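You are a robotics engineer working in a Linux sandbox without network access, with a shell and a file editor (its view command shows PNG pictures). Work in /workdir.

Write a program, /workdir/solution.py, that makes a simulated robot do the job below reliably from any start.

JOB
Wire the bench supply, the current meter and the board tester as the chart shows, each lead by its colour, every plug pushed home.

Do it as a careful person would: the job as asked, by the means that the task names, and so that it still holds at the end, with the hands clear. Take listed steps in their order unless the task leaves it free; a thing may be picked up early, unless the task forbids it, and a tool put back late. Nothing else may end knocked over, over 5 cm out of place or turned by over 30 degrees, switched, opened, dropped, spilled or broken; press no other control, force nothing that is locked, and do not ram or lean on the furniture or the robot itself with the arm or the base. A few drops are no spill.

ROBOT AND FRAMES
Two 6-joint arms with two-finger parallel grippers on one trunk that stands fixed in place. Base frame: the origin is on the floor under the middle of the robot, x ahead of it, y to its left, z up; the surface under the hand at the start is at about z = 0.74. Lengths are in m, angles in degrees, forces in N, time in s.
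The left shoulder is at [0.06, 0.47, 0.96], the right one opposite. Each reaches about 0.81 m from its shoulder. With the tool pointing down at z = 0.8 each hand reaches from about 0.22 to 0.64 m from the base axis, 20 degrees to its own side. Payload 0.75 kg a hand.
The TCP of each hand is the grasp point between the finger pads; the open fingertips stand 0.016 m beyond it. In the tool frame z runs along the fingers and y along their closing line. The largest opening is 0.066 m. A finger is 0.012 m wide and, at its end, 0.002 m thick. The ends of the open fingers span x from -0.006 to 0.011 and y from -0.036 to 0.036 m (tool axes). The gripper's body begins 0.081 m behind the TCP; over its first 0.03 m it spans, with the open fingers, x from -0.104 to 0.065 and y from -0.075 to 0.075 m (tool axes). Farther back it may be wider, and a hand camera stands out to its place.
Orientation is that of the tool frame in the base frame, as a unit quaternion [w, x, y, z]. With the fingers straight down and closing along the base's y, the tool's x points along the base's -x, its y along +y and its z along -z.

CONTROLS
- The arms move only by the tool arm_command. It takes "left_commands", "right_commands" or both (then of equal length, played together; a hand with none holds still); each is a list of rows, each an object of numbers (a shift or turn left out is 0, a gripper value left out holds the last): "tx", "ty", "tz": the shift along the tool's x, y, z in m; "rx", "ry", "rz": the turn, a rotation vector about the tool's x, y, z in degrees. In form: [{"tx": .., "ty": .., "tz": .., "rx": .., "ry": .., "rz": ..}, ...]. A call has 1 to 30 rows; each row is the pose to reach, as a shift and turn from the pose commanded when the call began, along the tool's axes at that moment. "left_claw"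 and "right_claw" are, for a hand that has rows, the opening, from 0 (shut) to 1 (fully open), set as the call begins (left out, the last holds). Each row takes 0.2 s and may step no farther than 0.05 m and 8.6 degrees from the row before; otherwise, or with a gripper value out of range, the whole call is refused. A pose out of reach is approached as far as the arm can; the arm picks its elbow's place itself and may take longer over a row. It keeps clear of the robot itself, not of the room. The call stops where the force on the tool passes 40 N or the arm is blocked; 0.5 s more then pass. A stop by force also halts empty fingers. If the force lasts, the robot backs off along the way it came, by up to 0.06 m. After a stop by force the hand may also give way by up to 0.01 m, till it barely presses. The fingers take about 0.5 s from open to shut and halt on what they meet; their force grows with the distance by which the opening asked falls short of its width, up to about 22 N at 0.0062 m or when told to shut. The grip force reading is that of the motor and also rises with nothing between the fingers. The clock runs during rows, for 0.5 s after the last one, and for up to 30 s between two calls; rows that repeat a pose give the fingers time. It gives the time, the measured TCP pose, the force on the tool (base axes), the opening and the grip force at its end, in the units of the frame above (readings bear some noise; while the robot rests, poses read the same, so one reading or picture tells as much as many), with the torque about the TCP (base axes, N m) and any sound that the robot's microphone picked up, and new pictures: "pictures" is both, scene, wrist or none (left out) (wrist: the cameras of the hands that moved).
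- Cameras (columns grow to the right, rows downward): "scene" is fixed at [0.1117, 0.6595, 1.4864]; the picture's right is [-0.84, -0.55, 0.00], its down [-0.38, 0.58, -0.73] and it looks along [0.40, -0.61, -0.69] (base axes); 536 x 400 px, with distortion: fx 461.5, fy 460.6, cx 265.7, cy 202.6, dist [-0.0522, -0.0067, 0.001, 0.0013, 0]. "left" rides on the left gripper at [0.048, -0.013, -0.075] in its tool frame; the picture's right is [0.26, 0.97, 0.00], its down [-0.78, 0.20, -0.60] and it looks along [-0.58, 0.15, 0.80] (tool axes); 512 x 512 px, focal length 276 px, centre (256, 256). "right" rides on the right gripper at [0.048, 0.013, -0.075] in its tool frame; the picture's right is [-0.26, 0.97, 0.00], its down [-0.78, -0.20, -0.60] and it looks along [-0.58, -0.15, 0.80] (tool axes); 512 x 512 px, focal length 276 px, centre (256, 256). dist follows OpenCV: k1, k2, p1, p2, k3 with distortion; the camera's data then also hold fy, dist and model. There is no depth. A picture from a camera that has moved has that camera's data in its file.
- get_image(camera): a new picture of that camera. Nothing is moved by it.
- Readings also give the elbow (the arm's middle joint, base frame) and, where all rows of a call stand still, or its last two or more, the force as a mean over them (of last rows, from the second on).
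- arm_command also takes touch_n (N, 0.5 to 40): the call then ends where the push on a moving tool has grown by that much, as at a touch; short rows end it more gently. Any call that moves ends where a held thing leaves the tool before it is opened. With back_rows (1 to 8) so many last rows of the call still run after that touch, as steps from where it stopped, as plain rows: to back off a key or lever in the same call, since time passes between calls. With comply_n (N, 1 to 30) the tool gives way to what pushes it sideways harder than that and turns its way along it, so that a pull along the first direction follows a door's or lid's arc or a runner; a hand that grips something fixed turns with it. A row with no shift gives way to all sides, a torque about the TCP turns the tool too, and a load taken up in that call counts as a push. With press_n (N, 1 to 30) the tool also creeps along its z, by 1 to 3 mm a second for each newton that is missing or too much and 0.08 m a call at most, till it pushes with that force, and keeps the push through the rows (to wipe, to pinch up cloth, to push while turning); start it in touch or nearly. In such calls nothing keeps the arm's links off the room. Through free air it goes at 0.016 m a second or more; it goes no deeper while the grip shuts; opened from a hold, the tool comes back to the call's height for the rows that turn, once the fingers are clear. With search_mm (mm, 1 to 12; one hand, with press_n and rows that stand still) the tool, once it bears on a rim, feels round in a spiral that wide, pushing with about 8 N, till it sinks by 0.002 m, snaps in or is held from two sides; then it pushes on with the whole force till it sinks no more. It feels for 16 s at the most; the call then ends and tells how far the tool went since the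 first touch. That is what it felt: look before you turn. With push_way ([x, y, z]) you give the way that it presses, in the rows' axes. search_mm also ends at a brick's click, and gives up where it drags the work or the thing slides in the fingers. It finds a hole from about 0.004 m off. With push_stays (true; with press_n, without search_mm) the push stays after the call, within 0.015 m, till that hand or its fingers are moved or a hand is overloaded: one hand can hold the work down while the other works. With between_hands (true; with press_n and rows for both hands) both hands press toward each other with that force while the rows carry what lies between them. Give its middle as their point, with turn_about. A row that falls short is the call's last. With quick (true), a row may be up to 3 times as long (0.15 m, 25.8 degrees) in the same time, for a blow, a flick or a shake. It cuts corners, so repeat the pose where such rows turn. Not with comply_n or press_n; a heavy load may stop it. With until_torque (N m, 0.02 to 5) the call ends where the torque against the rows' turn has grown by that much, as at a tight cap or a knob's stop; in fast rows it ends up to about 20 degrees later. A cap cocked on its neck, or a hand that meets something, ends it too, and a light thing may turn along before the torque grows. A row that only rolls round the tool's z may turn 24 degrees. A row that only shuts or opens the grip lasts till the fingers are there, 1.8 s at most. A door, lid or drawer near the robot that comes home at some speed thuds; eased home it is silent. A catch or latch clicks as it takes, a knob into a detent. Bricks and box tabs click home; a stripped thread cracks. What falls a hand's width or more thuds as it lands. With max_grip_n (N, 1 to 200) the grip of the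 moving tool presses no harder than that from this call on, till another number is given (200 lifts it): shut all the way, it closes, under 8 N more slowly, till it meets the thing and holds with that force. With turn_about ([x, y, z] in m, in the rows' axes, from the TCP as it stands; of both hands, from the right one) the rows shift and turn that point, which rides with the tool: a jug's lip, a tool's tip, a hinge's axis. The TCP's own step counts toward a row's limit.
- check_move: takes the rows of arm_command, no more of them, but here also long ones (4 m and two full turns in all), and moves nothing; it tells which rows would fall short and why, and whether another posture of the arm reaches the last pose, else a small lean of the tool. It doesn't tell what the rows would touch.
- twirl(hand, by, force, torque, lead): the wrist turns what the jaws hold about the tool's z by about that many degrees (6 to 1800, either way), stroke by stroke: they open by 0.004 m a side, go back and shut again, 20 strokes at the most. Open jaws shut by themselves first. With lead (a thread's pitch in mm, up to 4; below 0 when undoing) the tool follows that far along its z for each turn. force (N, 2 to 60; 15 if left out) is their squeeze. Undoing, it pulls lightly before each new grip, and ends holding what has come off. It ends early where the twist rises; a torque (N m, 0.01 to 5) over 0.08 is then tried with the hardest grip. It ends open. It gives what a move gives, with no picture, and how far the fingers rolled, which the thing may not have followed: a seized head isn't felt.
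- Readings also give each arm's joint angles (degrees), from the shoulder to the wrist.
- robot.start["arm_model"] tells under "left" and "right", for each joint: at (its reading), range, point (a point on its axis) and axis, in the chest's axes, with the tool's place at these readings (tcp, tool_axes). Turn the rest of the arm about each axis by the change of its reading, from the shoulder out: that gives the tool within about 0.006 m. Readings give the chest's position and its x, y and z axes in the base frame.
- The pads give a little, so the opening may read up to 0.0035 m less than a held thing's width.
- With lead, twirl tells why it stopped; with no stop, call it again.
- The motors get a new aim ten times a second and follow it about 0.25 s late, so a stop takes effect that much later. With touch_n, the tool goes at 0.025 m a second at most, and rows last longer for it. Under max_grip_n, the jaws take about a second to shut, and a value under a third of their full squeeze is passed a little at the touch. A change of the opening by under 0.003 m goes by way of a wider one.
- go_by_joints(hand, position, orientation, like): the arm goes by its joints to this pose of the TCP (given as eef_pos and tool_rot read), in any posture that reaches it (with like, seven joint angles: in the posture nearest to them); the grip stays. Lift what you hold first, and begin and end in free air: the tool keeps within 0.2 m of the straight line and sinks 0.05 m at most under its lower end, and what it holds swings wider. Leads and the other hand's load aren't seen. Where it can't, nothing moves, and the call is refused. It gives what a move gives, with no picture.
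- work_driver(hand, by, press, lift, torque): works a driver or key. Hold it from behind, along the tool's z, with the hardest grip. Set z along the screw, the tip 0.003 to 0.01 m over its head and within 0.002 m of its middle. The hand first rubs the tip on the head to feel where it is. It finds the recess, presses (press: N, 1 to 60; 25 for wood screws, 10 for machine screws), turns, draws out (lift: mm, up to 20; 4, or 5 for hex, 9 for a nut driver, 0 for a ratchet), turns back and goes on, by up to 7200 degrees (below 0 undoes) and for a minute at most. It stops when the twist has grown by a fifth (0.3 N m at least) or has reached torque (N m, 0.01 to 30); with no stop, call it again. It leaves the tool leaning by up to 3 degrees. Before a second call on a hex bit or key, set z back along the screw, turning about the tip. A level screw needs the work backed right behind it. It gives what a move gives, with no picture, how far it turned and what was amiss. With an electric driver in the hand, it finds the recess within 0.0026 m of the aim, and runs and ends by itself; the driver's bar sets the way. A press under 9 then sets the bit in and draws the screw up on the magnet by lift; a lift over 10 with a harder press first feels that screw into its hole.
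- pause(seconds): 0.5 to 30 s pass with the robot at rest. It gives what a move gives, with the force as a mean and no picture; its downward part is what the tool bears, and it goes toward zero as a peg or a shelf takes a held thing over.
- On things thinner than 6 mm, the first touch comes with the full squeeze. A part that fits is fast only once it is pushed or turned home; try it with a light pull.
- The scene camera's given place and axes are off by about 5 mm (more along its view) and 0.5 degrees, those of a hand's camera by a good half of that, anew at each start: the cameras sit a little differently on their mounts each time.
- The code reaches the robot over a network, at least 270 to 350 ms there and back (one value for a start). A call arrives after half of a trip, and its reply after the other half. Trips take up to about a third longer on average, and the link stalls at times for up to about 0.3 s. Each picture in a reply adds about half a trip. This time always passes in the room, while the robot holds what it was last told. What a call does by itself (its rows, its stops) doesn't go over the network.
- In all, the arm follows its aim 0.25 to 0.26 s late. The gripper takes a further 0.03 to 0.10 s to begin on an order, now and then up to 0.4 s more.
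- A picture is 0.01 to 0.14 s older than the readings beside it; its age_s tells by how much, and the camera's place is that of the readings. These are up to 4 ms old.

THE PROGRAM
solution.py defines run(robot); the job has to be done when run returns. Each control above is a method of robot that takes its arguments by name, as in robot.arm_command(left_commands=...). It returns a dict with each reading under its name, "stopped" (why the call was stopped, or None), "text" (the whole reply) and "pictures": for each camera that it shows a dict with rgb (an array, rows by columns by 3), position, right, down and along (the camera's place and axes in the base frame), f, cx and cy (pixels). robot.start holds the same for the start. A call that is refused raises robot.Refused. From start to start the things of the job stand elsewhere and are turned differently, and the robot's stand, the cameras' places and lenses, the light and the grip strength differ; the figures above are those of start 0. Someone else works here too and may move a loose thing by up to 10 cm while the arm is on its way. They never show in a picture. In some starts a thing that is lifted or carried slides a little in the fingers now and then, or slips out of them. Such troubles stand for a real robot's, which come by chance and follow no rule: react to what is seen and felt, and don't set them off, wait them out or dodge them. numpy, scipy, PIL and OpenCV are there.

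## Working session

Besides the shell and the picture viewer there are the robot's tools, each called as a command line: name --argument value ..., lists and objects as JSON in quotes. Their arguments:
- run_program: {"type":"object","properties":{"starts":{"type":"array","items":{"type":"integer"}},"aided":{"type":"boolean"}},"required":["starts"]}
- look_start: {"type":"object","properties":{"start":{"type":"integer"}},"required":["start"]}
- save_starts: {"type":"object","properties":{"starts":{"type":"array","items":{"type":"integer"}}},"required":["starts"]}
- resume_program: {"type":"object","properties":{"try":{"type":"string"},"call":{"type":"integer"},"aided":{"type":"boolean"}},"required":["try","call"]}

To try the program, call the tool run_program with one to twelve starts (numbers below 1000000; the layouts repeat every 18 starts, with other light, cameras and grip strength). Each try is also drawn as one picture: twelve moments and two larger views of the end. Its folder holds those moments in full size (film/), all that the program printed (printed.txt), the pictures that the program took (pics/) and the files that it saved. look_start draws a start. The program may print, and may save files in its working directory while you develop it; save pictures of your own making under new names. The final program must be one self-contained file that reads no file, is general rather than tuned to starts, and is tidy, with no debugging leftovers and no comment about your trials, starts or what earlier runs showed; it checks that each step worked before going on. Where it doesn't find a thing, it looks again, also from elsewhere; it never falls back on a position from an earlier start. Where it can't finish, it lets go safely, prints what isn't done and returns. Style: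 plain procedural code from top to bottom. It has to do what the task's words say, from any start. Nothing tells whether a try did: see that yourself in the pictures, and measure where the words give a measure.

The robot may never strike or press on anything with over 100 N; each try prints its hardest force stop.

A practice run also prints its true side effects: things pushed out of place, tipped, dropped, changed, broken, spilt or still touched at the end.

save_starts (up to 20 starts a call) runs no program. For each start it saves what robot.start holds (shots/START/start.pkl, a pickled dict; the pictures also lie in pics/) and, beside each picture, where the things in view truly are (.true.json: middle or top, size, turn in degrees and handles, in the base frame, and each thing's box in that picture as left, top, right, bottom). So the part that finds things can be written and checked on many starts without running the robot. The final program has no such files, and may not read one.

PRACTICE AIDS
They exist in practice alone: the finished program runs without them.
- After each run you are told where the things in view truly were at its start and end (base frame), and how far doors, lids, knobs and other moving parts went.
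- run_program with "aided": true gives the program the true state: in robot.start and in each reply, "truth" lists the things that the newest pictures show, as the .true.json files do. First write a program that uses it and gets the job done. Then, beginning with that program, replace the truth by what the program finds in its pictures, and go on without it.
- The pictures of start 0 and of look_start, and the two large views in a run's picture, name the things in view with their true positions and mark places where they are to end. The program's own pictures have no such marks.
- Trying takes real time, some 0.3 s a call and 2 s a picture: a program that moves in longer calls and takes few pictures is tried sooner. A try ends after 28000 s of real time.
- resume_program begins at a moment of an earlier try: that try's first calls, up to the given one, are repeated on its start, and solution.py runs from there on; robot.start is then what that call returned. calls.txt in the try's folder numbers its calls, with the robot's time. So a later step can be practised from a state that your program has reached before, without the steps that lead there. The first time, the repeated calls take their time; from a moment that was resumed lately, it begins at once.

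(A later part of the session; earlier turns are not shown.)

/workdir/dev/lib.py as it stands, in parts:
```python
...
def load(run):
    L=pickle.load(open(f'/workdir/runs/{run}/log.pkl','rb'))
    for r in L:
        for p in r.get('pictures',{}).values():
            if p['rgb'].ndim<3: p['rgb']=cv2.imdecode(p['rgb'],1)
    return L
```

run_program --starts '[89,81,107,125,143,161,117,120,108,110,112,118]'

```text
start 89: the program ran to its end; ended at 1542 s after 551 calls; force stops 0; side effects: none; picture: runs/023_start89/film.png
truly, at the start (base frame, m): yellow patch lead middle [0.308, 0.147, 0.742]; yellow patch plug middle [0.249, 0.373, 0.746], turned 15.0 degrees; yellow patch plug middle [0.372, -0.078, 0.746], turned 15.0 degrees; blue patch lead middle [0.324, 0.214, 0.744]; blue patch plug middle [0.308, 0.378, 0.746], turned 17.0 degrees; blue patch plug middle [0.281, 0.055, 0.746], turned -25.0 degrees; white patch lead middle [0.397, -0.058, 0.742]; white patch plug middle [0.362, 0.107, 0.744], turned 12.0 degrees; white patch plug middle [0.436, -0.222, 0.744], turned 15.0 degrees; red patch lead middle [0.364, 0.205, 0.743]; red patch plug middle [0.34, 0.376, 0.746], turned 8.0 degrees; red patch plug middle [0.387, 0.035, 0.746], turned 8.0 degrees; black patch lead middle [0.423, 0.017, 0.744]; black patch plug middle [0.441, 0.187, 0.746], turned -5.0 degrees; black patch plug middle [0.377, -0.147, 0.746], turned -25.0 degrees; scrap tray middle [0.385, 0.5, 0.749], turned -90.0 degrees
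truly, at the end (base frame, m): yellow patch lead middle [0.395, 0.093, 0.766]; yellow patch plug middle [0.479, 0.26, 0.784], turned -90.0 degrees; yellow patch plug middle [0.479, -0.08, 0.784], turned 89.0 degrees; blue patch lead middle [0.408, 0.25, 0.762]; blue patch plug middle [0.476, 0.35, 0.784], turned -90.0 degrees; white patch lead middle [0.41, -0.058, 0.766]; white patch plug middle [0.475, 0.024, 0.784], turned -90.0 degrees; white patch plug middle [0.475, -0.17, 0.784], turned 90.0 degrees; red patch lead middle [0.405, 0.208, 0.766]; red patch plug middle [0.479, 0.305, 0.784], turned -90.0 degrees; red patch plug middle [0.479, 0.114, 0.784], turned 90.0 degrees; black patch lead middle [0.402, -0.035, 0.763]; black patch plug middle [0.479, 0.07, 0.784], turned -90.0 degrees; black patch plug middle [0.479, -0.125, 0.784], turned 90.0 degrees; reel spindle middle [0.275, -0.345, 0.776], turned -90.0 degrees; brass thumb nut middle [0.253, -0.389, 0.754], turned -90.0 degrees
All five leads are plugged home.
snapped 10 calls 552 cpu 160

start 81: the program ran to its end; ended at 1452 s after 594 calls; force stops 0; side effects: none; picture: runs/023_start81/film.png
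truly, at the start (base frame, m): yellow patch lead middle [0.271, 0.049, 0.742]; yellow patch plug middle [0.257, 0.281, 0.746], turned 4.0 degrees; yellow patch plug middle [0.286, -0.184, 0.746], turned 3.0 degrees; blue patch lead middle [0.257, 0.011, 0.744]; blue patch plug middle [0.258, 0.181, 0.746], turned 0.0 degrees; blue patch plug middle [0.252, -0.159, 0.746], turned -3.0 degrees; white patch lead middle [0.312, -0.16, 0.742]; white patch plug middle [0.349, 0.004, 0.744], turned -13.0 degrees; white patch plug middle [0.275, -0.325, 0.744], turned -13.0 degrees; red patch lead middle [0.38, 0.073, 0.744]; red patch plug middle [0.392, 0.245, 0.746], turned -3.0 degrees; red patch plug middle [0.372, -0.099, 0.746], turned -1.0 degrees; black patch lead middle [0.373, 0.011, 0.743]; black patch plug middle [0.329, 0.178, 0.746], turned 15.0 degrees; black patch plug middle [0.416, -0.156, 0.746], turned 15.0 degrees; scrap tray middle [0.385, 0.4, 0.749], turned -90.0 degrees
truly, at the end (base frame, m): yellow patch lead middle [0.396, -0.01, 0.761]; yellow patch plug middle [0.479, 0.16, 0.784], turned -90.0 degrees; yellow patch plug middle [0.479, -0.18, 0.784], turned 90.0 degrees; blue patch lead middle [0.398, 0.154, 0.767]; blue patch plug middle [0.476, 0.25, 0.784], turned -90.0 degrees; blue patch plug middle [0.475, 0.058, 0.783], turned 90.0 degrees; white patch lead middle [0.4, -0.172, 0.766]; white patch plug middle [0.475, -0.076, 0.784], turned -89.0 degrees; white patch plug middle [0.476, -0.27, 0.784], turned 90.0 degrees; red patch lead middle [0.453, 0.08, 0.787]; red patch plug middle [0.479, 0.205, 0.784], turned -90.0 degrees; red patch plug middle [0.478, 0.014, 0.784], turned 90.0 degrees; black patch lead middle [0.446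, -0.103, 0.774]; black patch plug middle [0.479, -0.03, 0.784], turned -91.0 degrees; black patch plug middle [0.479, -0.225, 0.784], turned -90.0 degrees; reel spindle middle [0.275, -0.445, 0.776], turned -90.0 degrees
All five leads are plugged home.
snapped 10 calls 595 cpu 101

start 107: the program ran to its end; ended at 1390 s after 575 calls; force stops 0; side effects: none; picture: runs/023_start107/film.png
truly, at the start (base frame, m): yellow patch lead middle [0.308, 0.147, 0.742]; yellow patch plug middle [0.249, 0.373, 0.746], turned 15.0 degrees; yellow patch plug middle [0.372, -0.078, 0.746], turned 15.0 degrees; blue patch lead middle [0.324, 0.214, 0.744]; blue patch plug middle [0.308, 0.378, 0.746], turned 17.0 degrees; blue patch plug middle [0.281, 0.055, 0.746], turned -25.0 degrees; white patch lead middle [0.397, -0.058, 0.742]; white patch plug middle [0.362, 0.107, 0.744], turned 12.0 degrees; white patch plug middle [0.436, -0.222, 0.744], turned 15.0 degrees; red patch lead middle [0.364, 0.205, 0.743]; red patch plug middle [0.34, 0.376, 0.746], turned 8.0 degrees; red patch plug middle [0.387, 0.035, 0.746], turned 8.0 degrees; black patch lead middle [0.423, 0.017, 0.744]; black patch plug middle [0.442, 0.187, 0.746], turned -5.0 degrees; black patch plug middle [0.377, -0.147, 0.746], turned -25.0 degrees; red toe clamp middle [0.345, -0.306, 0.757], turned -90.0 degrees
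truly, at the end (base frame, m): yellow patch lead middle [0.395, 0.092, 0.765]; yellow patch plug middle [0.479, 0.26, 0.784], turned -90.0 degrees; blue patch lead middle [0.402, 0.256, 0.766]; blue patch plug middle [0.476, 0.35, 0.784], turned -90.0 degrees; blue patch plug middle [0.476, 0.158, 0.784], turned 90.0 degrees; white patch lead middle [0.401, -0.071, 0.765]; white patch plug middle [0.475, -0.17, 0.784], turned 90.0 degrees; red patch lead middle [0.4, 0.208, 0.763]; red patch plug middle [0.479, 0.305, 0.784], turned -90.0 degrees; black patch lead middle [0.4, -0.026, 0.766]; black patch plug middle [0.479, -0.125, 0.784], turned 90.0 degrees; reel spindle middle [0.275, -0.345, 0.776], turned -90.0 degrees; brass thumb nut middle [0.253, -0.389, 0.754], turned -90.0 degrees; brass thumb nut middle [0.303, -0.389, 0.754], turned -90.0 degrees; red toe clamp middle [0.345, -0.378, 0.757], turned -90.0 degrees; black spacer middle [0.299, -0.303, 0.757], turned -90.0 degrees
All five leads are plugged home.
snapped 10 calls 576 cpu 103

start 125: the program ran to its end; ended at 3420 s after 959 calls; force stops 0; side effects: none; picture: runs/023_start125/film.png
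truly, at the start (base frame, m): yellow patch lead middle [0.308, 0.147, 0.742]; yellow patch plug middle [0.249, 0.373, 0.746], turned 15.0 degrees; yellow patch plug middle [0.372, -0.078, 0.746], turned 15.0 degrees; blue patch lead middle [0.324, 0.214, 0.744]; blue patch plug middle [0.308, 0.378, 0.746], turned 17.0 degrees; blue patch plug middle [0.281, 0.055, 0.746], turned -25.0 degrees; white patch lead middle [0.397, -0.058, 0.742]; white patch plug middle [0.362, 0.107, 0.744], turned 12.0 degrees; white patch plug middle [0.436, -0.222, 0.744], turned 15.0 degrees; red patch lead middle [0.364, 0.205, 0.743]; red patch plug middle [0.34, 0.376, 0.746], turned 8.0 degrees; red patch plug middle [0.387, 0.035, 0.746], turned 8.0 degrees; black patch lead middle [0.423, 0.017, 0.744]; black patch plug middle [0.441, 0.187, 0.746], turned -5.0 degrees; black patch plug middle [0.377, -0.147, 0.746], turned -25.0 degrees; black spacer middle [0.299, -0.303, 0.757], turned -90.0 degrees
truly, at the end (base frame, m): yellow patch lead middle [0.396, 0.091, 0.762]; yellow patch plug middle [0.479, 0.26, 0.784], turned -90.0 degrees; yellow patch plug middle [0.479, -0.08, 0.784], turned 90.0 degrees; blue patch lead middle [0.408, 0.25, 0.762]; blue patch plug middle [0.476, 0.35, 0.784], turned -90.0 degrees; blue patch plug middle [0.476, 0.158, 0.784], turned 90.0 degrees; white patch lead middle [0.397, -0.017, 0.759]; white patch plug middle [0.476, 0.024, 0.784], turned -90.0 degrees; white patch plug middle [0.379, -0.156, 0.75], turned -168.0 degrees; red patch lead middle [0.404, 0.211, 0.766]; red patch plug middle [0.479, 0.305, 0.784], turned -90.0 degrees; red patch plug middle [0.479, 0.114, 0.784], turned 90.0 degrees; black patch lead middle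 [0.401, -0.027, 0.761]; black patch plug middle [0.479, 0.07, 0.784], turned -90.0 degrees; black patch plug middle [0.479, -0.125, 0.784], turned 90.0 degrees; reel spindle middle [0.275, -0.345, 0.776], turned -90.0 degrees
Not plugged home: white at the tester
snapped 9 calls 960 cpu 441

start 143: the program ran to its end; ended at 1660 s after 618 calls; force stops 0; side effects: none; picture: runs/023_start143/film.png
truly, at the start (base frame, m): yellow patch lead middle [0.308, 0.147, 0.742]; yellow patch plug middle [0.249, 0.373, 0.746], turned 15.0 degrees; yellow patch plug middle [0.372, -0.078, 0.746], turned 15.0 degrees; blue patch lead middle [0.324, 0.214, 0.744]; blue patch plug middle [0.308, 0.378, 0.746], turned 17.0 degrees; blue patch plug middle [0.281, 0.055, 0.746], turned -25.0 degrees; white patch lead middle [0.397, -0.058, 0.742]; white patch plug middle [0.362, 0.107, 0.744], turned 12.0 degrees; white patch plug middle [0.436, -0.222, 0.744], turned 15.0 degrees; red patch lead middle [0.364, 0.205, 0.743]; red patch plug middle [0.34, 0.376, 0.746], turned 8.0 degrees; red patch plug middle [0.387, 0.035, 0.746], turned 8.0 degrees; black patch lead middle [0.423, 0.017, 0.744]; black patch plug middle [0.441, 0.187, 0.746], turned -5.0 degrees; black patch plug middle [0.377, -0.147, 0.746], turned -25.0 degrees; red toe clamp middle [0.345, -0.306, 0.757], turned -90.0 degrees
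truly, at the end (base frame, m): yellow patch lead middle [0.395, 0.093, 0.764]; yellow patch plug middle [0.479, 0.26, 0.784], turned -90.0 degrees; blue patch lead middle [0.408, 0.25, 0.762]; blue patch plug middle [0.476, 0.35, 0.784], turned -90.0 degrees; blue patch plug middle [0.476, 0.158, 0.784], turned 90.0 degrees; white patch lead middle [0.405, -0.066, 0.765]; red patch lead middle [0.404, 0.21, 0.766]; red patch plug middle [0.479, 0.305, 0.784], turned -90.0 degrees; red patch plug middle [0.479, 0.114, 0.784], turned 90.0 degrees; black patch plug middle [0.479, 0.07, 0.784], turned -90.0 degrees; reel spindle middle [0.275, -0.345, 0.776], turned -90.0 degrees; brass thumb nut middle [0.253, -0.389, 0.754], turned -90.0 degrees; brass thumb nut middle [0.303, -0.389, 0.754], turned -90.0 degrees; red toe clamp middle [0.345, -0.378, 0.757], turned -90.0 degrees; black spacer middle [0.253, -0.303, 0.757], turned -90.0 degrees; black spacer middle [0.299, -0.303, 0.757], turned -90.0 degrees
All five leads are plugged home.
snapped 10 calls 619 cpu 156

start 161: the program ran to its end; ended at 1594 s after 602 calls; force stops 0; side effects: none; picture: runs/023_start161/film.png
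truly, at the start (base frame, m): yellow patch lead middle [0.308, 0.147, 0.742]; yellow patch plug middle [0.249, 0.373, 0.746], turned 15.0 degrees; yellow patch plug middle [0.372, -0.078, 0.746], turned 15.0 degrees; blue patch lead middle [0.324, 0.214, 0.744]; blue patch plug middle [0.308, 0.378, 0.746], turned 17.0 degrees; blue patch plug middle [0.281, 0.055, 0.746], turned -25.0 degrees; white patch lead middle [0.397, -0.058, 0.742]; white patch plug middle [0.362, 0.107, 0.744], turned 12.0 degrees; white patch plug middle [0.436, -0.222, 0.744], turned 15.0 degrees; red patch lead middle [0.364, 0.205, 0.743]; red patch plug middle [0.34, 0.376, 0.746], turned 8.0 degrees; red patch plug middle [0.387, 0.035, 0.746], turned 8.0 degrees; black patch lead middle [0.423, 0.017, 0.744]; black patch plug middle [0.441, 0.187, 0.746], turned -5.0 degrees; black patch plug middle [0.377, -0.147, 0.746], turned -25.0 degrees; red toe clamp middle [0.345, -0.306, 0.757], turned -90.0 degrees
truly, at the end (base frame, m): yellow patch lead middle [0.397, 0.092, 0.762]; yellow patch plug middle [0.479, 0.26, 0.784], turned -90.0 degrees; yellow patch plug middle [0.479, -0.08, 0.784], turned 90.0 degrees; blue patch lead middle [0.409, 0.25, 0.762]; blue patch plug middle [0.476, 0.35, 0.784], turned -90.0 degrees; white patch lead middle [0.461, -0.101, 0.785]; white patch plug middle [0.475, 0.023, 0.784], turned -86.0 degrees; white patch plug middle [0.476, -0.17, 0.784], turned 90.0 degrees; red patch lead middle [0.404, 0.209, 0.766]; red patch plug middle [0.479, 0.305, 0.784], turned -90.0 degrees; black patch lead middle [0.421, -0.045, 0.775]; black patch plug middle [0.479, -0.125, 0.784], turned 90.0 degrees; reel spindle middle [0.275, -0.345, 0.776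], turned -90.0 degrees; brass thumb nut middle [0.253, -0.389, 0.754], turned -90.0 degrees; brass thumb nut middle [0.303, -0.389, 0.754], turned -90.0 degrees; red toe clamp middle [0.345, -0.378, 0.757], turned -90.0 degrees
All five leads are plugged home.
snapped 10 calls 603 cpu 157

start 117: the program ran to its end; ended at 1301 s after 554 calls; force stops 0; side effects: none; picture: runs/023_start117/film.png
truly, at the start (base frame, m): yellow patch lead middle [0.271, 0.049, 0.742]; yellow patch plug middle [0.257, 0.281, 0.746], turned 4.0 degrees; yellow patch plug middle [0.285, -0.184, 0.746], turned 3.0 degrees; blue patch lead middle [0.257, 0.011, 0.744]; blue patch plug middle [0.259, 0.181, 0.746], turned 0.0 degrees; blue patch plug middle [0.252, -0.159, 0.746], turned -3.0 degrees; white patch lead middle [0.312, -0.16, 0.742]; white patch plug middle [0.349, 0.004, 0.744], turned -13.0 degrees; white patch plug middle [0.275, -0.325, 0.744], turned -13.0 degrees; red patch lead middle [0.38, 0.073, 0.744]; red patch plug middle [0.392, 0.245, 0.746], turned -3.0 degrees; red patch plug middle [0.372, -0.099, 0.746], turned -1.0 degrees; black patch lead middle [0.373, 0.011, 0.743]; black patch plug middle [0.329, 0.178, 0.746], turned 15.0 degrees; black patch plug middle [0.416, -0.156, 0.746], turned 15.0 degrees; black spacer middle [0.299, -0.403, 0.757], turned -90.0 degrees
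truly, at the end (base frame, m): yellow patch lead middle [0.396, -0.01, 0.763]; yellow patch plug middle [0.479, 0.16, 0.784], turned -90.0 degrees; yellow patch plug middle [0.479, -0.18, 0.784], turned 90.0 degrees; blue patch lead middle [0.397, 0.153, 0.773]; blue patch plug middle [0.475, 0.25, 0.785], turned -90.0 degrees; white patch lead middle [0.4, -0.172, 0.767]; white patch plug middle [0.475, -0.27, 0.784], turned 90.0 degrees; red patch lead middle [0.43, 0.076, 0.774]; red patch plug middle [0.479, 0.205, 0.784], turned -89.0 degrees; black patch lead middle [0.435, -0.102, 0.778]; black patch plug middle [0.479, -0.225, 0.784], turned -90.0 degrees; reel spindle middle [0.275, -0.445, 0.776], turned -90.0 degrees; black spacer middle [0.299, -0.403, 0.757], turned -90.0 degrees; black spacer middle [0.253, -0.403, 0.757], turned -90.0 degrees; red toe clamp middle [0.345, -0.406, 0.757], turned -90.0 degrees; brass thumb nut middle [0.303, -0.489, 0.754], turned -90.0 degrees
All five leads are plugged home.
snapped 10 calls 555 cpu 102

start 120: the program ran to its end; ended at 1372 s after 532 calls; force stops 0; side effects: none; picture: runs/023_start120/film.png
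truly, at the start (base frame, m): yellow patch lead middle [0.284, 0.012, 0.742]; yellow patch plug middle [0.306, 0.244, 0.746], turned -5.0 degrees; blue patch lead middle [0.352, 0.141, 0.743]; blue patch plug middle [0.356, 0.31, 0.746], turned -2.0 degrees; blue patch plug middle [0.347, -0.028, 0.746], turned -2.0 degrees; white patch lead middle [0.436, -0.164, 0.743]; white patch plug middle [0.455, 0.003, 0.746], turned -6.0 degrees; white patch plug middle [0.417, -0.332, 0.744], turned -7.0 degrees; red patch lead middle [0.372, 0.032, 0.743]; red patch plug middle [0.386, 0.204, 0.746], turned -4.0 degrees; red patch plug middle [0.359, -0.139, 0.746], turned -4.0 degrees; black patch lead middle [0.45, -0.012, 0.743]; black patch plug middle [0.437, 0.159, 0.746], turned 0.0 degrees; black patch plug middle [0.471, -0.183, 0.746], turned 7.0 degrees; red toe clamp middle [0.345, -0.406, 0.757], turned -90.0 degrees; black spacer middle [0.299, -0.403, 0.757], turned -90.0 degrees
truly, at the end (base frame, m): yellow patch lead middle [0.393, -0.009, 0.769]; yellow patch plug middle [0.479, 0.16, 0.784], turned -90.0 degrees; yellow patch plug middle [0.479, -0.18, 0.784], turned 90.0 degrees; blue patch lead middle [0.398, 0.153, 0.77]; blue patch plug middle [0.476, 0.25, 0.784], turned -90.0 degrees; blue patch plug middle [0.476, 0.058, 0.784], turned 90.0 degrees; white patch lead middle [0.399, -0.171, 0.769]; white patch plug middle [0.475, -0.076, 0.784], turned -90.0 degrees; white patch plug middle [0.475, -0.27, 0.784], turned 90.0 degrees; red patch lead middle [0.398, 0.109, 0.768]; red patch plug middle [0.479, 0.205, 0.784], turned -90.0 degrees; red patch plug middle [0.479, 0.014, 0.784], turned 90.0 degrees; black patch lead middle [0.399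, -0.124, 0.767]; black patch plug middle [0.479, -0.03, 0.784], turned -90.0 degrees; black patch plug middle [0.479, -0.225, 0.784], turned 89.0 degrees; reel spindle middle [0.275, -0.445, 0.776], turned -90.0 degrees
All five leads are plugged home.
snapped 10 calls 533 cpu 121

start 108: the program ran to its end; ended at 1230 s after 491 calls; force stops 0; side effects: none; picture: runs/023_start108/film.png
truly, at the start (base frame, m): yellow patch lead middle [0.312, 0.059, 0.742]; yellow patch plug middle [0.327, 0.293, 0.746], turned -4.0 degrees; yellow patch plug middle [0.297, -0.174, 0.746], turned -4.0 degrees; blue patch lead middle [0.269, 0.053, 0.743]; blue patch plug middle [0.289, 0.221, 0.746], turned -7.0 degrees; blue patch plug middle [0.25, -0.115, 0.746], turned -7.0 degrees; white patch lead middle [0.344, -0.078, 0.742]; white patch plug middle [0.344, 0.091, 0.744], turned 0.0 degrees; white patch plug middle [0.344, -0.246, 0.744], turned 0.0 degrees; red patch lead middle [0.398, 0.149, 0.743]; red patch plug middle [0.435, 0.317, 0.746], turned -12.0 degrees; red patch plug middle [0.361, -0.019, 0.746], turned -12.0 degrees; black patch lead middle [0.438, -0.079, 0.743]; black patch plug middle [0.456, 0.092, 0.746], turned -6.0 degrees; black patch plug middle [0.42, -0.25, 0.746], turned -6.0 degrees; scrap tray middle [0.385, 0.45, 0.749], turned -90.0 degrees
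truly, at the end (base frame, m): yellow patch lead middle [0.394, 0.041, 0.766]; yellow patch plug middle [0.479, 0.21, 0.784], turned -90.0 degrees; yellow patch plug middle [0.479, -0.13, 0.784], turned 90.0 degrees; blue patch lead middle [0.398, 0.203, 0.77]; blue patch plug middle [0.476, 0.3, 0.784], turned -90.0 degrees; blue patch plug middle [0.476, 0.108, 0.784], turned 90.0 degrees; white patch lead middle [0.399, -0.122, 0.768]; white patch plug middle [0.475, -0.026, 0.784], turned -90.0 degrees; white patch plug middle [0.475, -0.22, 0.784], turned 90.0 degrees; red patch lead middle [0.398, 0.159, 0.767]; red patch plug middle [0.479, 0.255, 0.784], turned -90.0 degrees; red patch plug middle [0.479, 0.064, 0.784], turned 90.0 degrees; black patch lead middle [0.4, -0.077, 0.766]; black patch plug middle [0.479, 0.02, 0.784], turned -90.0 degrees; black patch plug middle [0.479, -0.175, 0.784], turned 90.0 degrees; reel spindle middle [0.275, -0.395, 0.776], turned -90.0 degrees
All five leads are plugged home.
snapped 10 calls 492 cpu 125

start 110: the program ran to its end; ended at 1184 s after 502 calls; force stops 0; side effects: none; picture: runs/023_start110/film.png
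truly, at the start (base frame, m): yellow patch lead middle [0.288, 0.161, 0.742]; yellow patch plug middle [0.303, 0.395, 0.746], turned -3.0 degrees; yellow patch plug middle [0.274, -0.072, 0.746], turned -3.0 degrees; blue patch lead middle [0.324, 0.045, 0.743]; blue patch plug middle [0.314, 0.214, 0.746], turned 3.0 degrees; blue patch plug middle [0.334, -0.123, 0.746], turned 3.0 degrees; white patch lead middle [0.384, -0.099, 0.742]; white patch plug middle [0.36, 0.068, 0.744], turned 8.0 degrees; white patch plug middle [0.407, -0.266, 0.744], turned 8.0 degrees; red patch lead middle [0.408, 0.073, 0.743]; red patch plug middle [0.414, 0.246, 0.746], turned -2.0 degrees; red patch plug middle [0.402, -0.099, 0.746], turned -2.0 degrees; black patch lead middle [0.497, -0.022, 0.743]; black patch plug middle [0.512, 0.15, 0.746], turned -5.0 degrees; black patch plug middle [0.481, -0.193, 0.746], turned -5.0 degrees; black spacer middle [0.349, -0.353, 0.757], turned -90.0 degrees
truly, at the end (base frame, m): yellow patch lead middle [0.444, 0.041, 0.769]; yellow patch plug middle [0.529, 0.21, 0.784], turned -90.0 degrees; blue patch lead middle [0.448, 0.203, 0.77]; blue patch plug middle [0.526, 0.3, 0.784], turned -90.0 degrees; white patch lead middle [0.449, -0.122, 0.769]; white patch plug middle [0.526, -0.026, 0.784], turned -90.0 degrees; white patch plug middle [0.525, -0.22, 0.784], turned 90.0 degrees; red patch lead middle [0.448, 0.158, 0.768]; red patch plug middle [0.529, 0.255, 0.784], turned -90.0 degrees; black patch lead middle [0.449, -0.075, 0.767]; black patch plug middle [0.529, 0.02, 0.784], turned -90.0 degrees; black patch plug middle [0.529, -0.175, 0.784], turned 90.0 degrees; reel spindle middle [0.325, -0.395, 0.776],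 turned -90.0 degrees; black spacer middle [0.303, -0.353, 0.757], turned -90.0 degrees; brass thumb nut middle [0.303, -0.439, 0.754], turned -90.0 degrees; black spacer middle [0.349, -0.353, 0.757], turned -90.0 degrees
All five leads are plugged home.
snapped 10 calls 503 cpu 103

start 112: the program ran to its end; ended at 1056 s after 444 calls; force stops 0; side effects: none; picture: runs/023_start112/film.png
truly, at the start (base frame, m): yellow patch lead middle [0.309, 0.184, 0.742]; yellow patch plug middle [0.309, 0.418, 0.746], turned 0.0 degrees; yellow patch plug middle [0.308, -0.05, 0.746], turned 0.0 degrees; blue patch lead middle [0.334, 0.177, 0.743]; blue patch plug middle [0.324, 0.346, 0.746], turned 3.0 degrees; blue patch plug middle [0.343, 0.009, 0.746], turned 3.0 degrees; white patch lead middle [0.386, -0.056, 0.742]; white patch plug middle [0.379, 0.113, 0.744], turned 2.0 degrees; white patch plug middle [0.392, -0.224, 0.744], turned 2.0 degrees; red patch lead middle [0.463, 0.229, 0.743]; red patch plug middle [0.504, 0.397, 0.746], turned -14.0 degrees; red patch plug middle [0.421, 0.062, 0.746], turned -14.0 degrees; black patch lead middle [0.455, 0.027, 0.743]; black patch plug middle [0.495, 0.195, 0.746], turned -13.0 degrees; black patch plug middle [0.415, -0.14, 0.746], turned -13.0 degrees; black spacer middle [0.303, -0.303, 0.757], turned -90.0 degrees
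truly, at the end (base frame, m): yellow patch lead middle [0.443, 0.091, 0.769]; yellow patch plug middle [0.529, 0.26, 0.784], turned -90.0 degrees; yellow patch plug middle [0.529, -0.08, 0.784], turned 90.0 degrees; blue patch lead middle [0.448, 0.253, 0.77]; blue patch plug middle [0.526, 0.35, 0.784], turned -90.0 degrees; white patch lead middle [0.449, -0.071, 0.769]; white patch plug middle [0.526, 0.024, 0.784], turned -90.0 degrees; white patch plug middle [0.526, -0.17, 0.784], turned 90.0 degrees; red patch lead middle [0.449, 0.211, 0.767]; red patch plug middle [0.529, 0.305, 0.784], turned -90.0 degrees; black patch lead middle [0.449, -0.026, 0.767]; black patch plug middle [0.529, 0.07, 0.784], turned -90.0 degrees; black patch plug middle [0.529, -0.125, 0.784], turned 90.0 degrees; reel spindle middle [0.325, -0.345, 0.776], turned -90.0 degrees; brass thumb nut middle [0.303, -0.389, 0.754], turned -90.0 degrees; brass thumb nut middle [0.353, -0.389, 0.754], turned -90.0 degrees
All five leads are plugged home.
snapped 10 calls 445 cpu 109

start 118: the program ran to its end; ended at 1088 s after 445 calls; force stops 0; side effects: none; picture: runs/023_start118/film.png
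truly, at the start (base frame, m): yellow patch lead middle [0.209, 0.108, 0.742]; yellow patch plug middle [0.208, 0.341, 0.746], turned 0.0 degrees; blue patch lead middle [0.319, 0.114, 0.743]; blue patch plug middle [0.328, 0.284, 0.746], turned -8.0 degrees; blue patch plug middle [0.28, -0.051, 0.746], turned -8.0 degrees; white patch lead middle [0.287, -0.035, 0.742]; white patch plug middle [0.304, 0.133, 0.744], turned -6.0 degrees; white patch plug middle [0.27, -0.203, 0.744], turned -6.0 degrees; red patch lead middle [0.405, 0.063, 0.743]; red patch plug middle [0.399, 0.235, 0.746], turned -1.0 degrees; red patch plug middle [0.435, -0.106, 0.746], turned 15.0 degrees; black patch lead middle [0.406, -0.038, 0.744]; black patch plug middle [0.422, 0.134, 0.746], turned -2.0 degrees; black patch plug middle [0.387, -0.209, 0.746], turned -6.0 degrees; red toe clamp middle [0.345, -0.406, 0.757], turned -90.0 degrees; black spacer middle [0.299, -0.403, 0.757], turned -90.0 degrees
truly, at the end (base frame, m): yellow patch lead middle [0.392, -0.008, 0.77]; yellow patch plug middle [0.479, 0.16, 0.784], turned -90.0 degrees; yellow patch plug middle [0.479, -0.18, 0.784], turned 52.0 degrees; blue patch lead middle [0.397, 0.151, 0.77]; blue patch plug middle [0.475, 0.25, 0.785], turned -89.0 degrees; blue patch plug middle [0.476, 0.058, 0.784], turned 90.0 degrees; white patch lead middle [0.399, -0.171, 0.769]; white patch plug middle [0.475, -0.076, 0.784], turned -90.0 degrees; white patch plug middle [0.475, -0.27, 0.784], turned 90.0 degrees; red patch lead middle [0.398, 0.108, 0.767]; red patch plug middle [0.479, 0.205, 0.784], turned -90.0 degrees; red patch plug middle [0.479, 0.014, 0.784], turned 90.0 degrees; black patch lead middle [0.399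, -0.126, 0.768]; black patch plug middle [0.479, -0.03, 0.784], turned -90.0 degrees; black patch plug middle [0.479, -0.225, 0.784], turned 90.0 degrees; reel spindle middle [0.275, -0.445, 0.776], turned -90.0 degrees
All five leads are plugged home.
snapped 10 calls 446 cpu 100
```

```bash
cd /workdir; for s in 89 107 125 143 161; do echo "== $s"; python3 dev/ev.py 023_start$s | cut -c1-1300; done
```

```text
== 89
56 ~yellow LPDS | 76 ~red LPDL-SLPDS | 117 ~white LPDL-SLPDS | 174 black-supp LPIp* | 203 black-test LPIp* | 247 white-supp LPIp* | 277 white-test LLPIp* | 312 red-supply LPIp* | 345 red-meter L-SLHFLPDLPIp* | 417 yellow-met LPIp* | 448 yellow-tes LPIp* | 482 blue-suppl LPIp* | 511 blue-meter LLPIp* | 
== 107
32 ~yellow LPDS | 54 ~red LPDL-SLP-<left>LPDS | 102 ~black LPDLLPDS | 139 white-supp LPIp* | 167 white-test LHFLPDLHFLPDLPIp* | 238 black-supp LHFLPDLPIp* | 285 black-test LPIp* | 322 red-supply LPI-DLPIp* | 366 red-meter L-SLHFLPDLPIp* | 436 yellow-met LPIp* | 468 yellow-tes LPIp* | 505 blue-suppl LPIp* | 535 blue-meter LLPIp* | 
== 125
46 ~yellow LPDS | 65 ~red LPDL-SLP-c-LPDS | 121 ~white LPDL-SLPDS | 161 black-supp LPIp* | 190 black-test LPIp* | 234 white-supp LHFLPDLLLPIp* | 284 white-test L-SLNLHFLFLFLFLFLFLFLFLFLFL | 331 red-supply LPIp* | 364 red-meter L-SLHFLPDLPIp* | 417 yellow-met LPIp* | 448 yellow-tes LPIp* | 486 blue-suppl LPIp* | 517 blue-meter LLPIp* | 552 ?white-test v- | 565 white-test LHFLFLFLFLFLFLFLFLFLPDLHFLPDL-SFL-SL-SL- | 712 ?white-test v- | 726 white-test L-SL-SFL-SL- | 833 ?white-test v- | 847 white-test L-SL-SL-SL- | 945 ?white-test v- | 
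== 143
46 ~yellow LPDS | 68 ~red LPDL-SLP-<left>LPDS | 121 ~white LPDL-SLPDS | 164 black-supp LPIp* | 195 black-test LPIp* | 255 white-supp LHFLPD<arr>LHFLFLPDLLPIp* | 327 white-test LLHFLPDLLPIp* | 374 red-supply LPIp* | 409 red-meter L-SLHFLPDLPIp* | 478 yellow-met LPIp* | 510 yellow-tes LPIp* | 549 blue-suppl LPIp* | 576 blue-meter LLPIp* | 
== 161
56 ~yellow LPDS | 78 ~red LPDL-SLP-c-LPDS | 127 ~white LPDL-SLPDS | 174 black-supp LPIp* | 206 black-test LPIp* | 245 white-supp LPIp* | 275 white-test LNLLHFLPDLHFLPDLLPIp* | 345 red-supply LPIp* | 378 red-meter L-SLHFLPDLPIp* | 439 yellow-met LPIp* | 472 yellow-tes LPIp* | 509 blue-suppl LPIp* | 536 blue-meter LLPIp* | 568 ?white-supp vGpv | 
```

```bash
cd /workdir; python3 dev/ev.py 023_start125 121 331; python3 dev/ev.py 023_start125 565 712; cat dev/pic.py
```

```text
121 clear_apron white
121   take white-supply -> left p15 r0 FETCH
121     lifting_grip  -> left p15 r0 FETCH
121     look_again (354.8,127.0 h104) -> (354.9,126.9 h106) 156/0.77 156/0.75 154/0.77 155/0.77
124     cable_beside  -> False
124     pick_up  -> True 191/0.88
128       close_on  -> True  gap 15.1 off [ 2.2 -1.6 -1.1]
130   put_down  -> None  [(280.5,151.9 h90)]
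134   take white-tester -> right p15 r0 FETCH
134     lifting_grip  -> right p15 r0 FETCH
134     look_again (439.5,-229.9 h-75) -> None 162/0.02 161/0.03 161/0.03 156/0.02
137     survey [white] -> None  [(421.0,-171.3 h-56) (279.9,152.9 h90)]
141     lifting_grip  -> right p15 r0 FETCH
141     look_again (421.0,-171.3 h-56) -> (421.5,-172.5 h-57) 182/0.53 181/0.55 179/0.59 166/0.95
143     cable_beside  -> False
143     pick_up  -> True 192/0.93
150       close_on  -> True  gap 14.8 off [0.4 0.5 0.8]
152   put_down  -> None  [(304.5,-197.5 h-90)]
156   survey [black red white blue yellow] -> None  [(351.7,-145.6 h-69) (444.2,175.1 h47)] [(253.1,78.6 h-92) (270.5,442.0 h90)] [(275.4,161.5 h98) (
161 plug_in black-supply
161   take black-supply -> left p30 r0 direct
161     direct_grip  -> left p30 r0 direct
161     look_again (444.2,175.1 h47) -> (444.4,174.5 h48) 126/0.37 135/0.43 96/0.23 119/1.00
162     cable_beside  -> False
162     pick_up  -> True 135/1.00
166       close_on  -> True  gap 10.9 off [ 0.  -0.8  0.1]
168   insert  -> True
170     measure_held  -> True 63/1.00 [-0.8 -0.1 -0.2] [-0.3 -0.6  0.3]
171     measure_held  -> True 63/1.00 [-0.1 -0.   0.1] [ 0.1  0.1 -0. ]
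171     push  -> 15.6
185       ! snap
190 plug_in black-tester
190   take black-tester -> right p30 r0 direct
190     direct_grip  -> right p30 r0 direct
190     look_again (351.7,-145.6 h-69) -> (347.9,-151.3 h-68) 122/0.37 128/0.19 107/0.31 116/0.13
192     cable_beside  -> False
192     pick_up  -> True 135/0.96
199       close_on  -> True  gap 11.2 off [-1.2 -0.1  1.9]
201   insert  -> True
203     measure_held  -> True 70/0.98 [-1.1 -0.4 -0.2] [-0.2 -1.2  0.3]
204     measure_held  -> True 70/0.86 [-0. -0.  0.] [-0.  -0.1 -0.1]
204     push  -> 18.8
221       ! snap
226 survey [black red white blue yellow] -> None  [] [(253.3,78.9 h-92) (270.3,441.9 h90)] [(298.5,102.5 h-62) (317.9,-196.8 h-123)] [(290.5,31.6 h-10
234 clear_apron blue
234 clear_apron yellow
234 clear_apron red
234 plug_in white-supply
234   take white-supply -> left p15 r0 FETCH
234     direct_grip  -> left p20 r0 direct
234     look_again (298.5,102.5 h-62) -> (300.2,99.4 h-62) 155/0.77 153/0.76 158/0.80 156/0.73
236     cable_beside  -> True
236     lifting_grip  -> left p15 r0 FETCH
236     look_again (300.2,99.4 h-62) -> (299.4,101.0 h-61) 155/0.74 154/0.72 156/0.75 158/0.76
237     pick_up  -> True 191/0.75
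243       close_on  -> True  gap 15.0 off [-0.6 -0.3 -2.4]
245   put_down  -> None  [(383.5,82.3 h0)]
249   take white-supply -> left p20 r-12 direct
249     direct_grip  -> left p30 r0 direct
249     look_again (383.5,82.3 h0) -> (352.7,107.4 h167) 151/0.39 156/0.33 139/0.48 154/0.32
250     direct_grip  -> left p20 r0 direct
250     look_again (352.7,107.4 h167) -> (350.6,105.6 h166 r25) 149/0.72 153/0.70 144/0.66 158/0.72
252     direct_grip  -> left p20 r-12 direct
252     look_again (350.6,105.6 h166 r25) -> (348.3,105.3 h166 r23) 158/0.74 162/0.90 161/0.68 155/0.81
253     cable_beside  -> False
253     pick_up  -> True 186/0.91
260       close_on  -> True  gap 15.1 off [-0.1  0.5 -1.6]
262   insert  -> True
265     measure_held  -> True 111/0.96 [-0.9 -0.2 -1.8] [-1.3  3.5 -0.6]
266     measure_held  -> True 113/0.96 [ 0.2  0.  -0.4] [ 0.1 -1.3 -0.2]
266     push  -> 8.9
279       ! snap
284 plug_in white-tester
284   take white-tester
284     direct_grip  -> right p30 r-6 direct
284     look_again (317.9,-196.8 h-123) -> None 164/0.00 158/0.00 159/0.00 141/0.00
287     survey [white] -> None  [(353.6,-147.4 h-113)]
290     direct_grip  -> right p30 r0 direct
290     look_again (353.6,-147.4 h-113) -> (348.1,-151.0 h-112 r-90) 158/0.48 154/0.35 146/0.69 145/0.47
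291     nudge (348.1,-151.0 h-112 r-90) -> (359.3,-155.4 h-112)
295     direct_grip  -> right p30 r0 direct
295     look_again (359.3,-155.4 h-112) -> (359.7,-150.6 h-108) 166/0.51 161/0.56 136/0.40 164/0.35
296     cable_beside  -> True
296     lifting_grip  -> right p15 r0 FETCH
296     look_again (359.7,-150.6 h-108) -> (360.7,-148.8 h-108 r26) 161/0.71 162/0.93 163/0.73 162/0.83
297     lifting_grip  -> right p-10 r0 FETCH
297     look_again (360.7,-148.8 h-108 r26) -> (361.7,-151.4 h-108) 185/0.17 184/0.21 181/0.20 156/0.91
300     lifting_grip  -> right p15 r0 FETCH
300     look_again (361.7,-151.4 h-108) -> (360.4,-148.5 h-108 r24) 161/0.69 162/0.92 161/0.70 151/0.44
303     lifting_grip  -> right p-10 r0 FETCH
303     look_again (360.4,-148.5 h-108 r24) -> (361.6,-151.5 h-108) 184/0.19 186/0.15 180/0.16 155/0.92
306     lifting_grip  -> right p15 r0 FETCH
306     look_again (361.6,-151.5 h-108) -> (360.2,-149.0 h-108 r24) 160/0.68 161/0.91 160/0.73 152/0.46
309     lifting_grip  -> right p-10 r-0 FETCH
309     look_again (360.2,-149.0 h-108 r24) -> (361.5,-151.2 h-108) 154/0.76 160/0.88 155/0.72 152/0.76
312     lifting_grip  -> right p15 r0 FETCH
312     look_again (361.5,-151.2 h-108) -> (360.3,-148.9 h-108 r24) 163/0.71 161/0.90 162/0.71 159/0.90
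315     lifting_grip  -> right p-10 r0 FETCH
315     look_again (360.3,-148.9 h-108 r24) -> (361.4,-151.4 h-109) 156/0.78 162/0.89 157/0.75 156/0.77
318     lifting_grip  -> right p15 r0 FETCH
318     look_again (361.4,-151.4 h-109) -> (360.2,-148.7 h-108 r24) 161/0.65 162/0.91 162/0.71 151/0.45
321     lifting_grip  -> right p-10 r-0 FETCH
321     look_again (360.2,-148.7 h-108 r24) -> (361.2,-151.3 h-108) 180/0.25 154/0.87 154/0.87 154/0.88
324 survey [black red white blue yellow] -> None  [] [(253.7,79.3 h-91) (270.1,441.9 h90)] [(363.4,-151.6 h-107)] [(291.1,31.9 h-102) (309.3,390.3 h10
331 clear_apron blue
331 clear_apron yellow
331 plug_in red-supply
331   take red-supply -> left p30 r-6 direct
331     direct_grip  -> left p30 r-6 direct
331     look_again (253.7,79.3 h-91) -> (254.0,79.2 h-91) 117/0.97 123/0.60 117/0.97
565 clear_apron blue
565 clear_apron yellow
565 clear_apron red
565 plug_in white-supply
565 plug_in white-tester
565   take white-tester -> right p15 r0 FETCH
565     direct_grip  -> right p30 r0 direct
565     look_again (363.2,-150.8 h-109) -> (359.1,-151.8 h-108) 166/0.32 155/0.49 126/0.49 145/0.48
568     cable_beside  -> True
568     lifting_grip  -> right p15 r0 FETCH
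568     look_again (359.1,-151.8 h-108) -> (360.3,-148.9 h-108 r25) 162/0.69 161/0.95 163/0.70 163/0.89
569     lifting_grip  -> right p-10 r0 FETCH
569     look_again (360.3,-148.9 h-108 r25) -> (361.6,-151.2 h-108) 153/0.78 159/0.87 154/0.73 152/0.75
572     lifting_grip  -> right p15 r0 FETCH
572     look_again (361.6,-151.2 h-108) -> (360.3,-148.7 h-108 r26) 161/0.70 161/0.94 161/0.71 160/0.89
575     lifting_grip  -> right p-10 r0 FETCH
575     look_again (360.3,-148.7 h-108 r26) -> (361.4,-151.3 h-108) 136/0.74 140/0.85 138/0.53 134/0.73
578     lifting_grip  -> right p15 r0 FETCH
578     look_again (361.4,-151.3 h-108) -> (360.2,-149.1 h-108 r25) 163/0.69 161/0.95 161/0.71 159/0.90
581     lifting_grip  -> right p-10 r-0 FETCH
581     look_again (360.2,-149.1 h-108 r25) -> (361.6,-151.3 h-108) 155/0.75 159/0.87 155/0.72 154/0.75
584     lifting_grip  -> right p15 r0 FETCH
584     look_again (361.6,-151.3 h-108) -> (360.4,-148.9 h-108 r25) 160/0.68 161/0.92 160/0.71 160/0.81
587     lifting_grip  -> right p-10 r0 FETCH
587     look_again (360.4,-148.9 h-108 r25) -> (361.4,-151.4 h-108) 138/0.73 141/0.86 142/0.54 138/0.76
590     lifting_grip  -> right p15 r0 FETCH
590     look_again (361.4,-151.4 h-108) -> (359.7,-150.6 h-107) 162/0.68 161/0.91 161/0.69 151/0.46
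593     pick_up  -> True 190/0.71
600       close_on  -> True  gap 16.8 off [-2.1  0.5 -1.5]
602   put_down  -> None  [(382.3,-191.8 h0)]
606   take white-tester -> right p15 r0 FETCH
606     direct_grip  -> right p30 r0 direct
606     look_again (382.3,-191.8 h0) -> (368.8,-209.5 h-56) 170/0.13 162/0.14 171/0.17 143/0.13
607     cable_beside  -> True
607     lifting_grip  -> right p15 r0 FETCH
607     look_again (368.8,-209.5 h-56) -> (368.4,-211.1 h-56) 179/0.60 177/0.60 179/0.57 158/0.97
608     pick_up  -> True 190/0.95
611       close_on  -> True  gap 15.1 off [-0.2  0.5 -2. ]
613   put_down  -> None  [(382.3,-169.5 h-85)]
617   take white-tester
617     direct_grip  -> right p30 r0 direct
617     look_again (382.3,-169.5 h-85) -> None 165/0.38 161/0.40 163/0.37 161/0.40
618     survey [white] -> None  [(380.6,-119.8 h-122)]
641     direct_grip
641     lifting_grip  -> right p-10 r0 FETCH
641     look_again (380.6,-119.8 h-122) -> None 152/0.39 159/0.46 162/0.42 160/0.50
644     survey [white] -> None  [(381.6,4.0 h84)]
672     direct_grip  -> right p30 r0 direct
672     look_again (381.6,4.0 h84) -> None 161/0.49 155/0.46 154/0.49 146/0.49
674     survey [white] -> None  [(384.5,-170.8 h-82)]
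705     direct_grip  -> right p30 r0 direct
705     look_again (384.5,-170.8 h-82) -> None 166/0.44 155/0.38 167/0.38 130/0.46
707 survey [black red white blue yellow] -> None  [] [] [(382.4,10.3 h83)] [] []
712 make_fast white-tester -> False
712   inspect white-tester -> None 129/0.30 139/0.22 131/0.22 133/0.25
from an import *
L,job=open_run(sys.argv[1]);cols=int(sys.argv[2]);sc=float(sys.argv[3]);ims=[]
for i in map(int,sys.argv[4:]):
    for h,p in L[i].get('pictures',{}).items():
        im=(255*(p['rgb'][::-1,::-1,::-1]/255.)**.8).astype(np.uint8).copy();cv2.putText(im,f"{i} {L[i].get('tag')}",(4,20),0,.7,(0,255,0),2);ims.append(im)
mont(ims,'v/a.png',cols,sc)
```

```bash
cd /workdir; python3 - <<'E'
import pickle
L=pickle.load(open('runs/023_start125/log.pkl','rb'))
print([(i,r['tag'][:5]) for i,r in enumerate(L) if r.get('pictures') and (220<i<312 or 600<i<625)])
E
python3 dev/pic.py 023_start125 4 0.75 227 228 235 249 290 295 296 299 606 607 617 619
```

```text
[(226, 'surve'), (227, 'surve'), (229, 'surve'), (230, 'surve'), (232, 'surve'), (233, 'surve'), (235, 'look_'), (236, 'look_'), (241, 'pick_'), (249, 'look_'), (251, 'look_'), (252, 'look_'), (258, 'pick_'), (264, 'inser'), (265, 'inser'), (286, 'look_'), (288, 'surve'), (289, 'surve'), (290, 'look_'), (295, 'look_'), (296, 'look_'), (299, 'look_'), (302, 'look_'), (305, 'look_'), (308, 'look_'), (311, 'look_'), (606, 'look_'), (607, 'look_'), (609, 'pick_'), (617, 'look_'), (618, 'surve'), (619, 'surve'), (621, 'surve'), (622, 'surve'), (624, 'surve')]
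```

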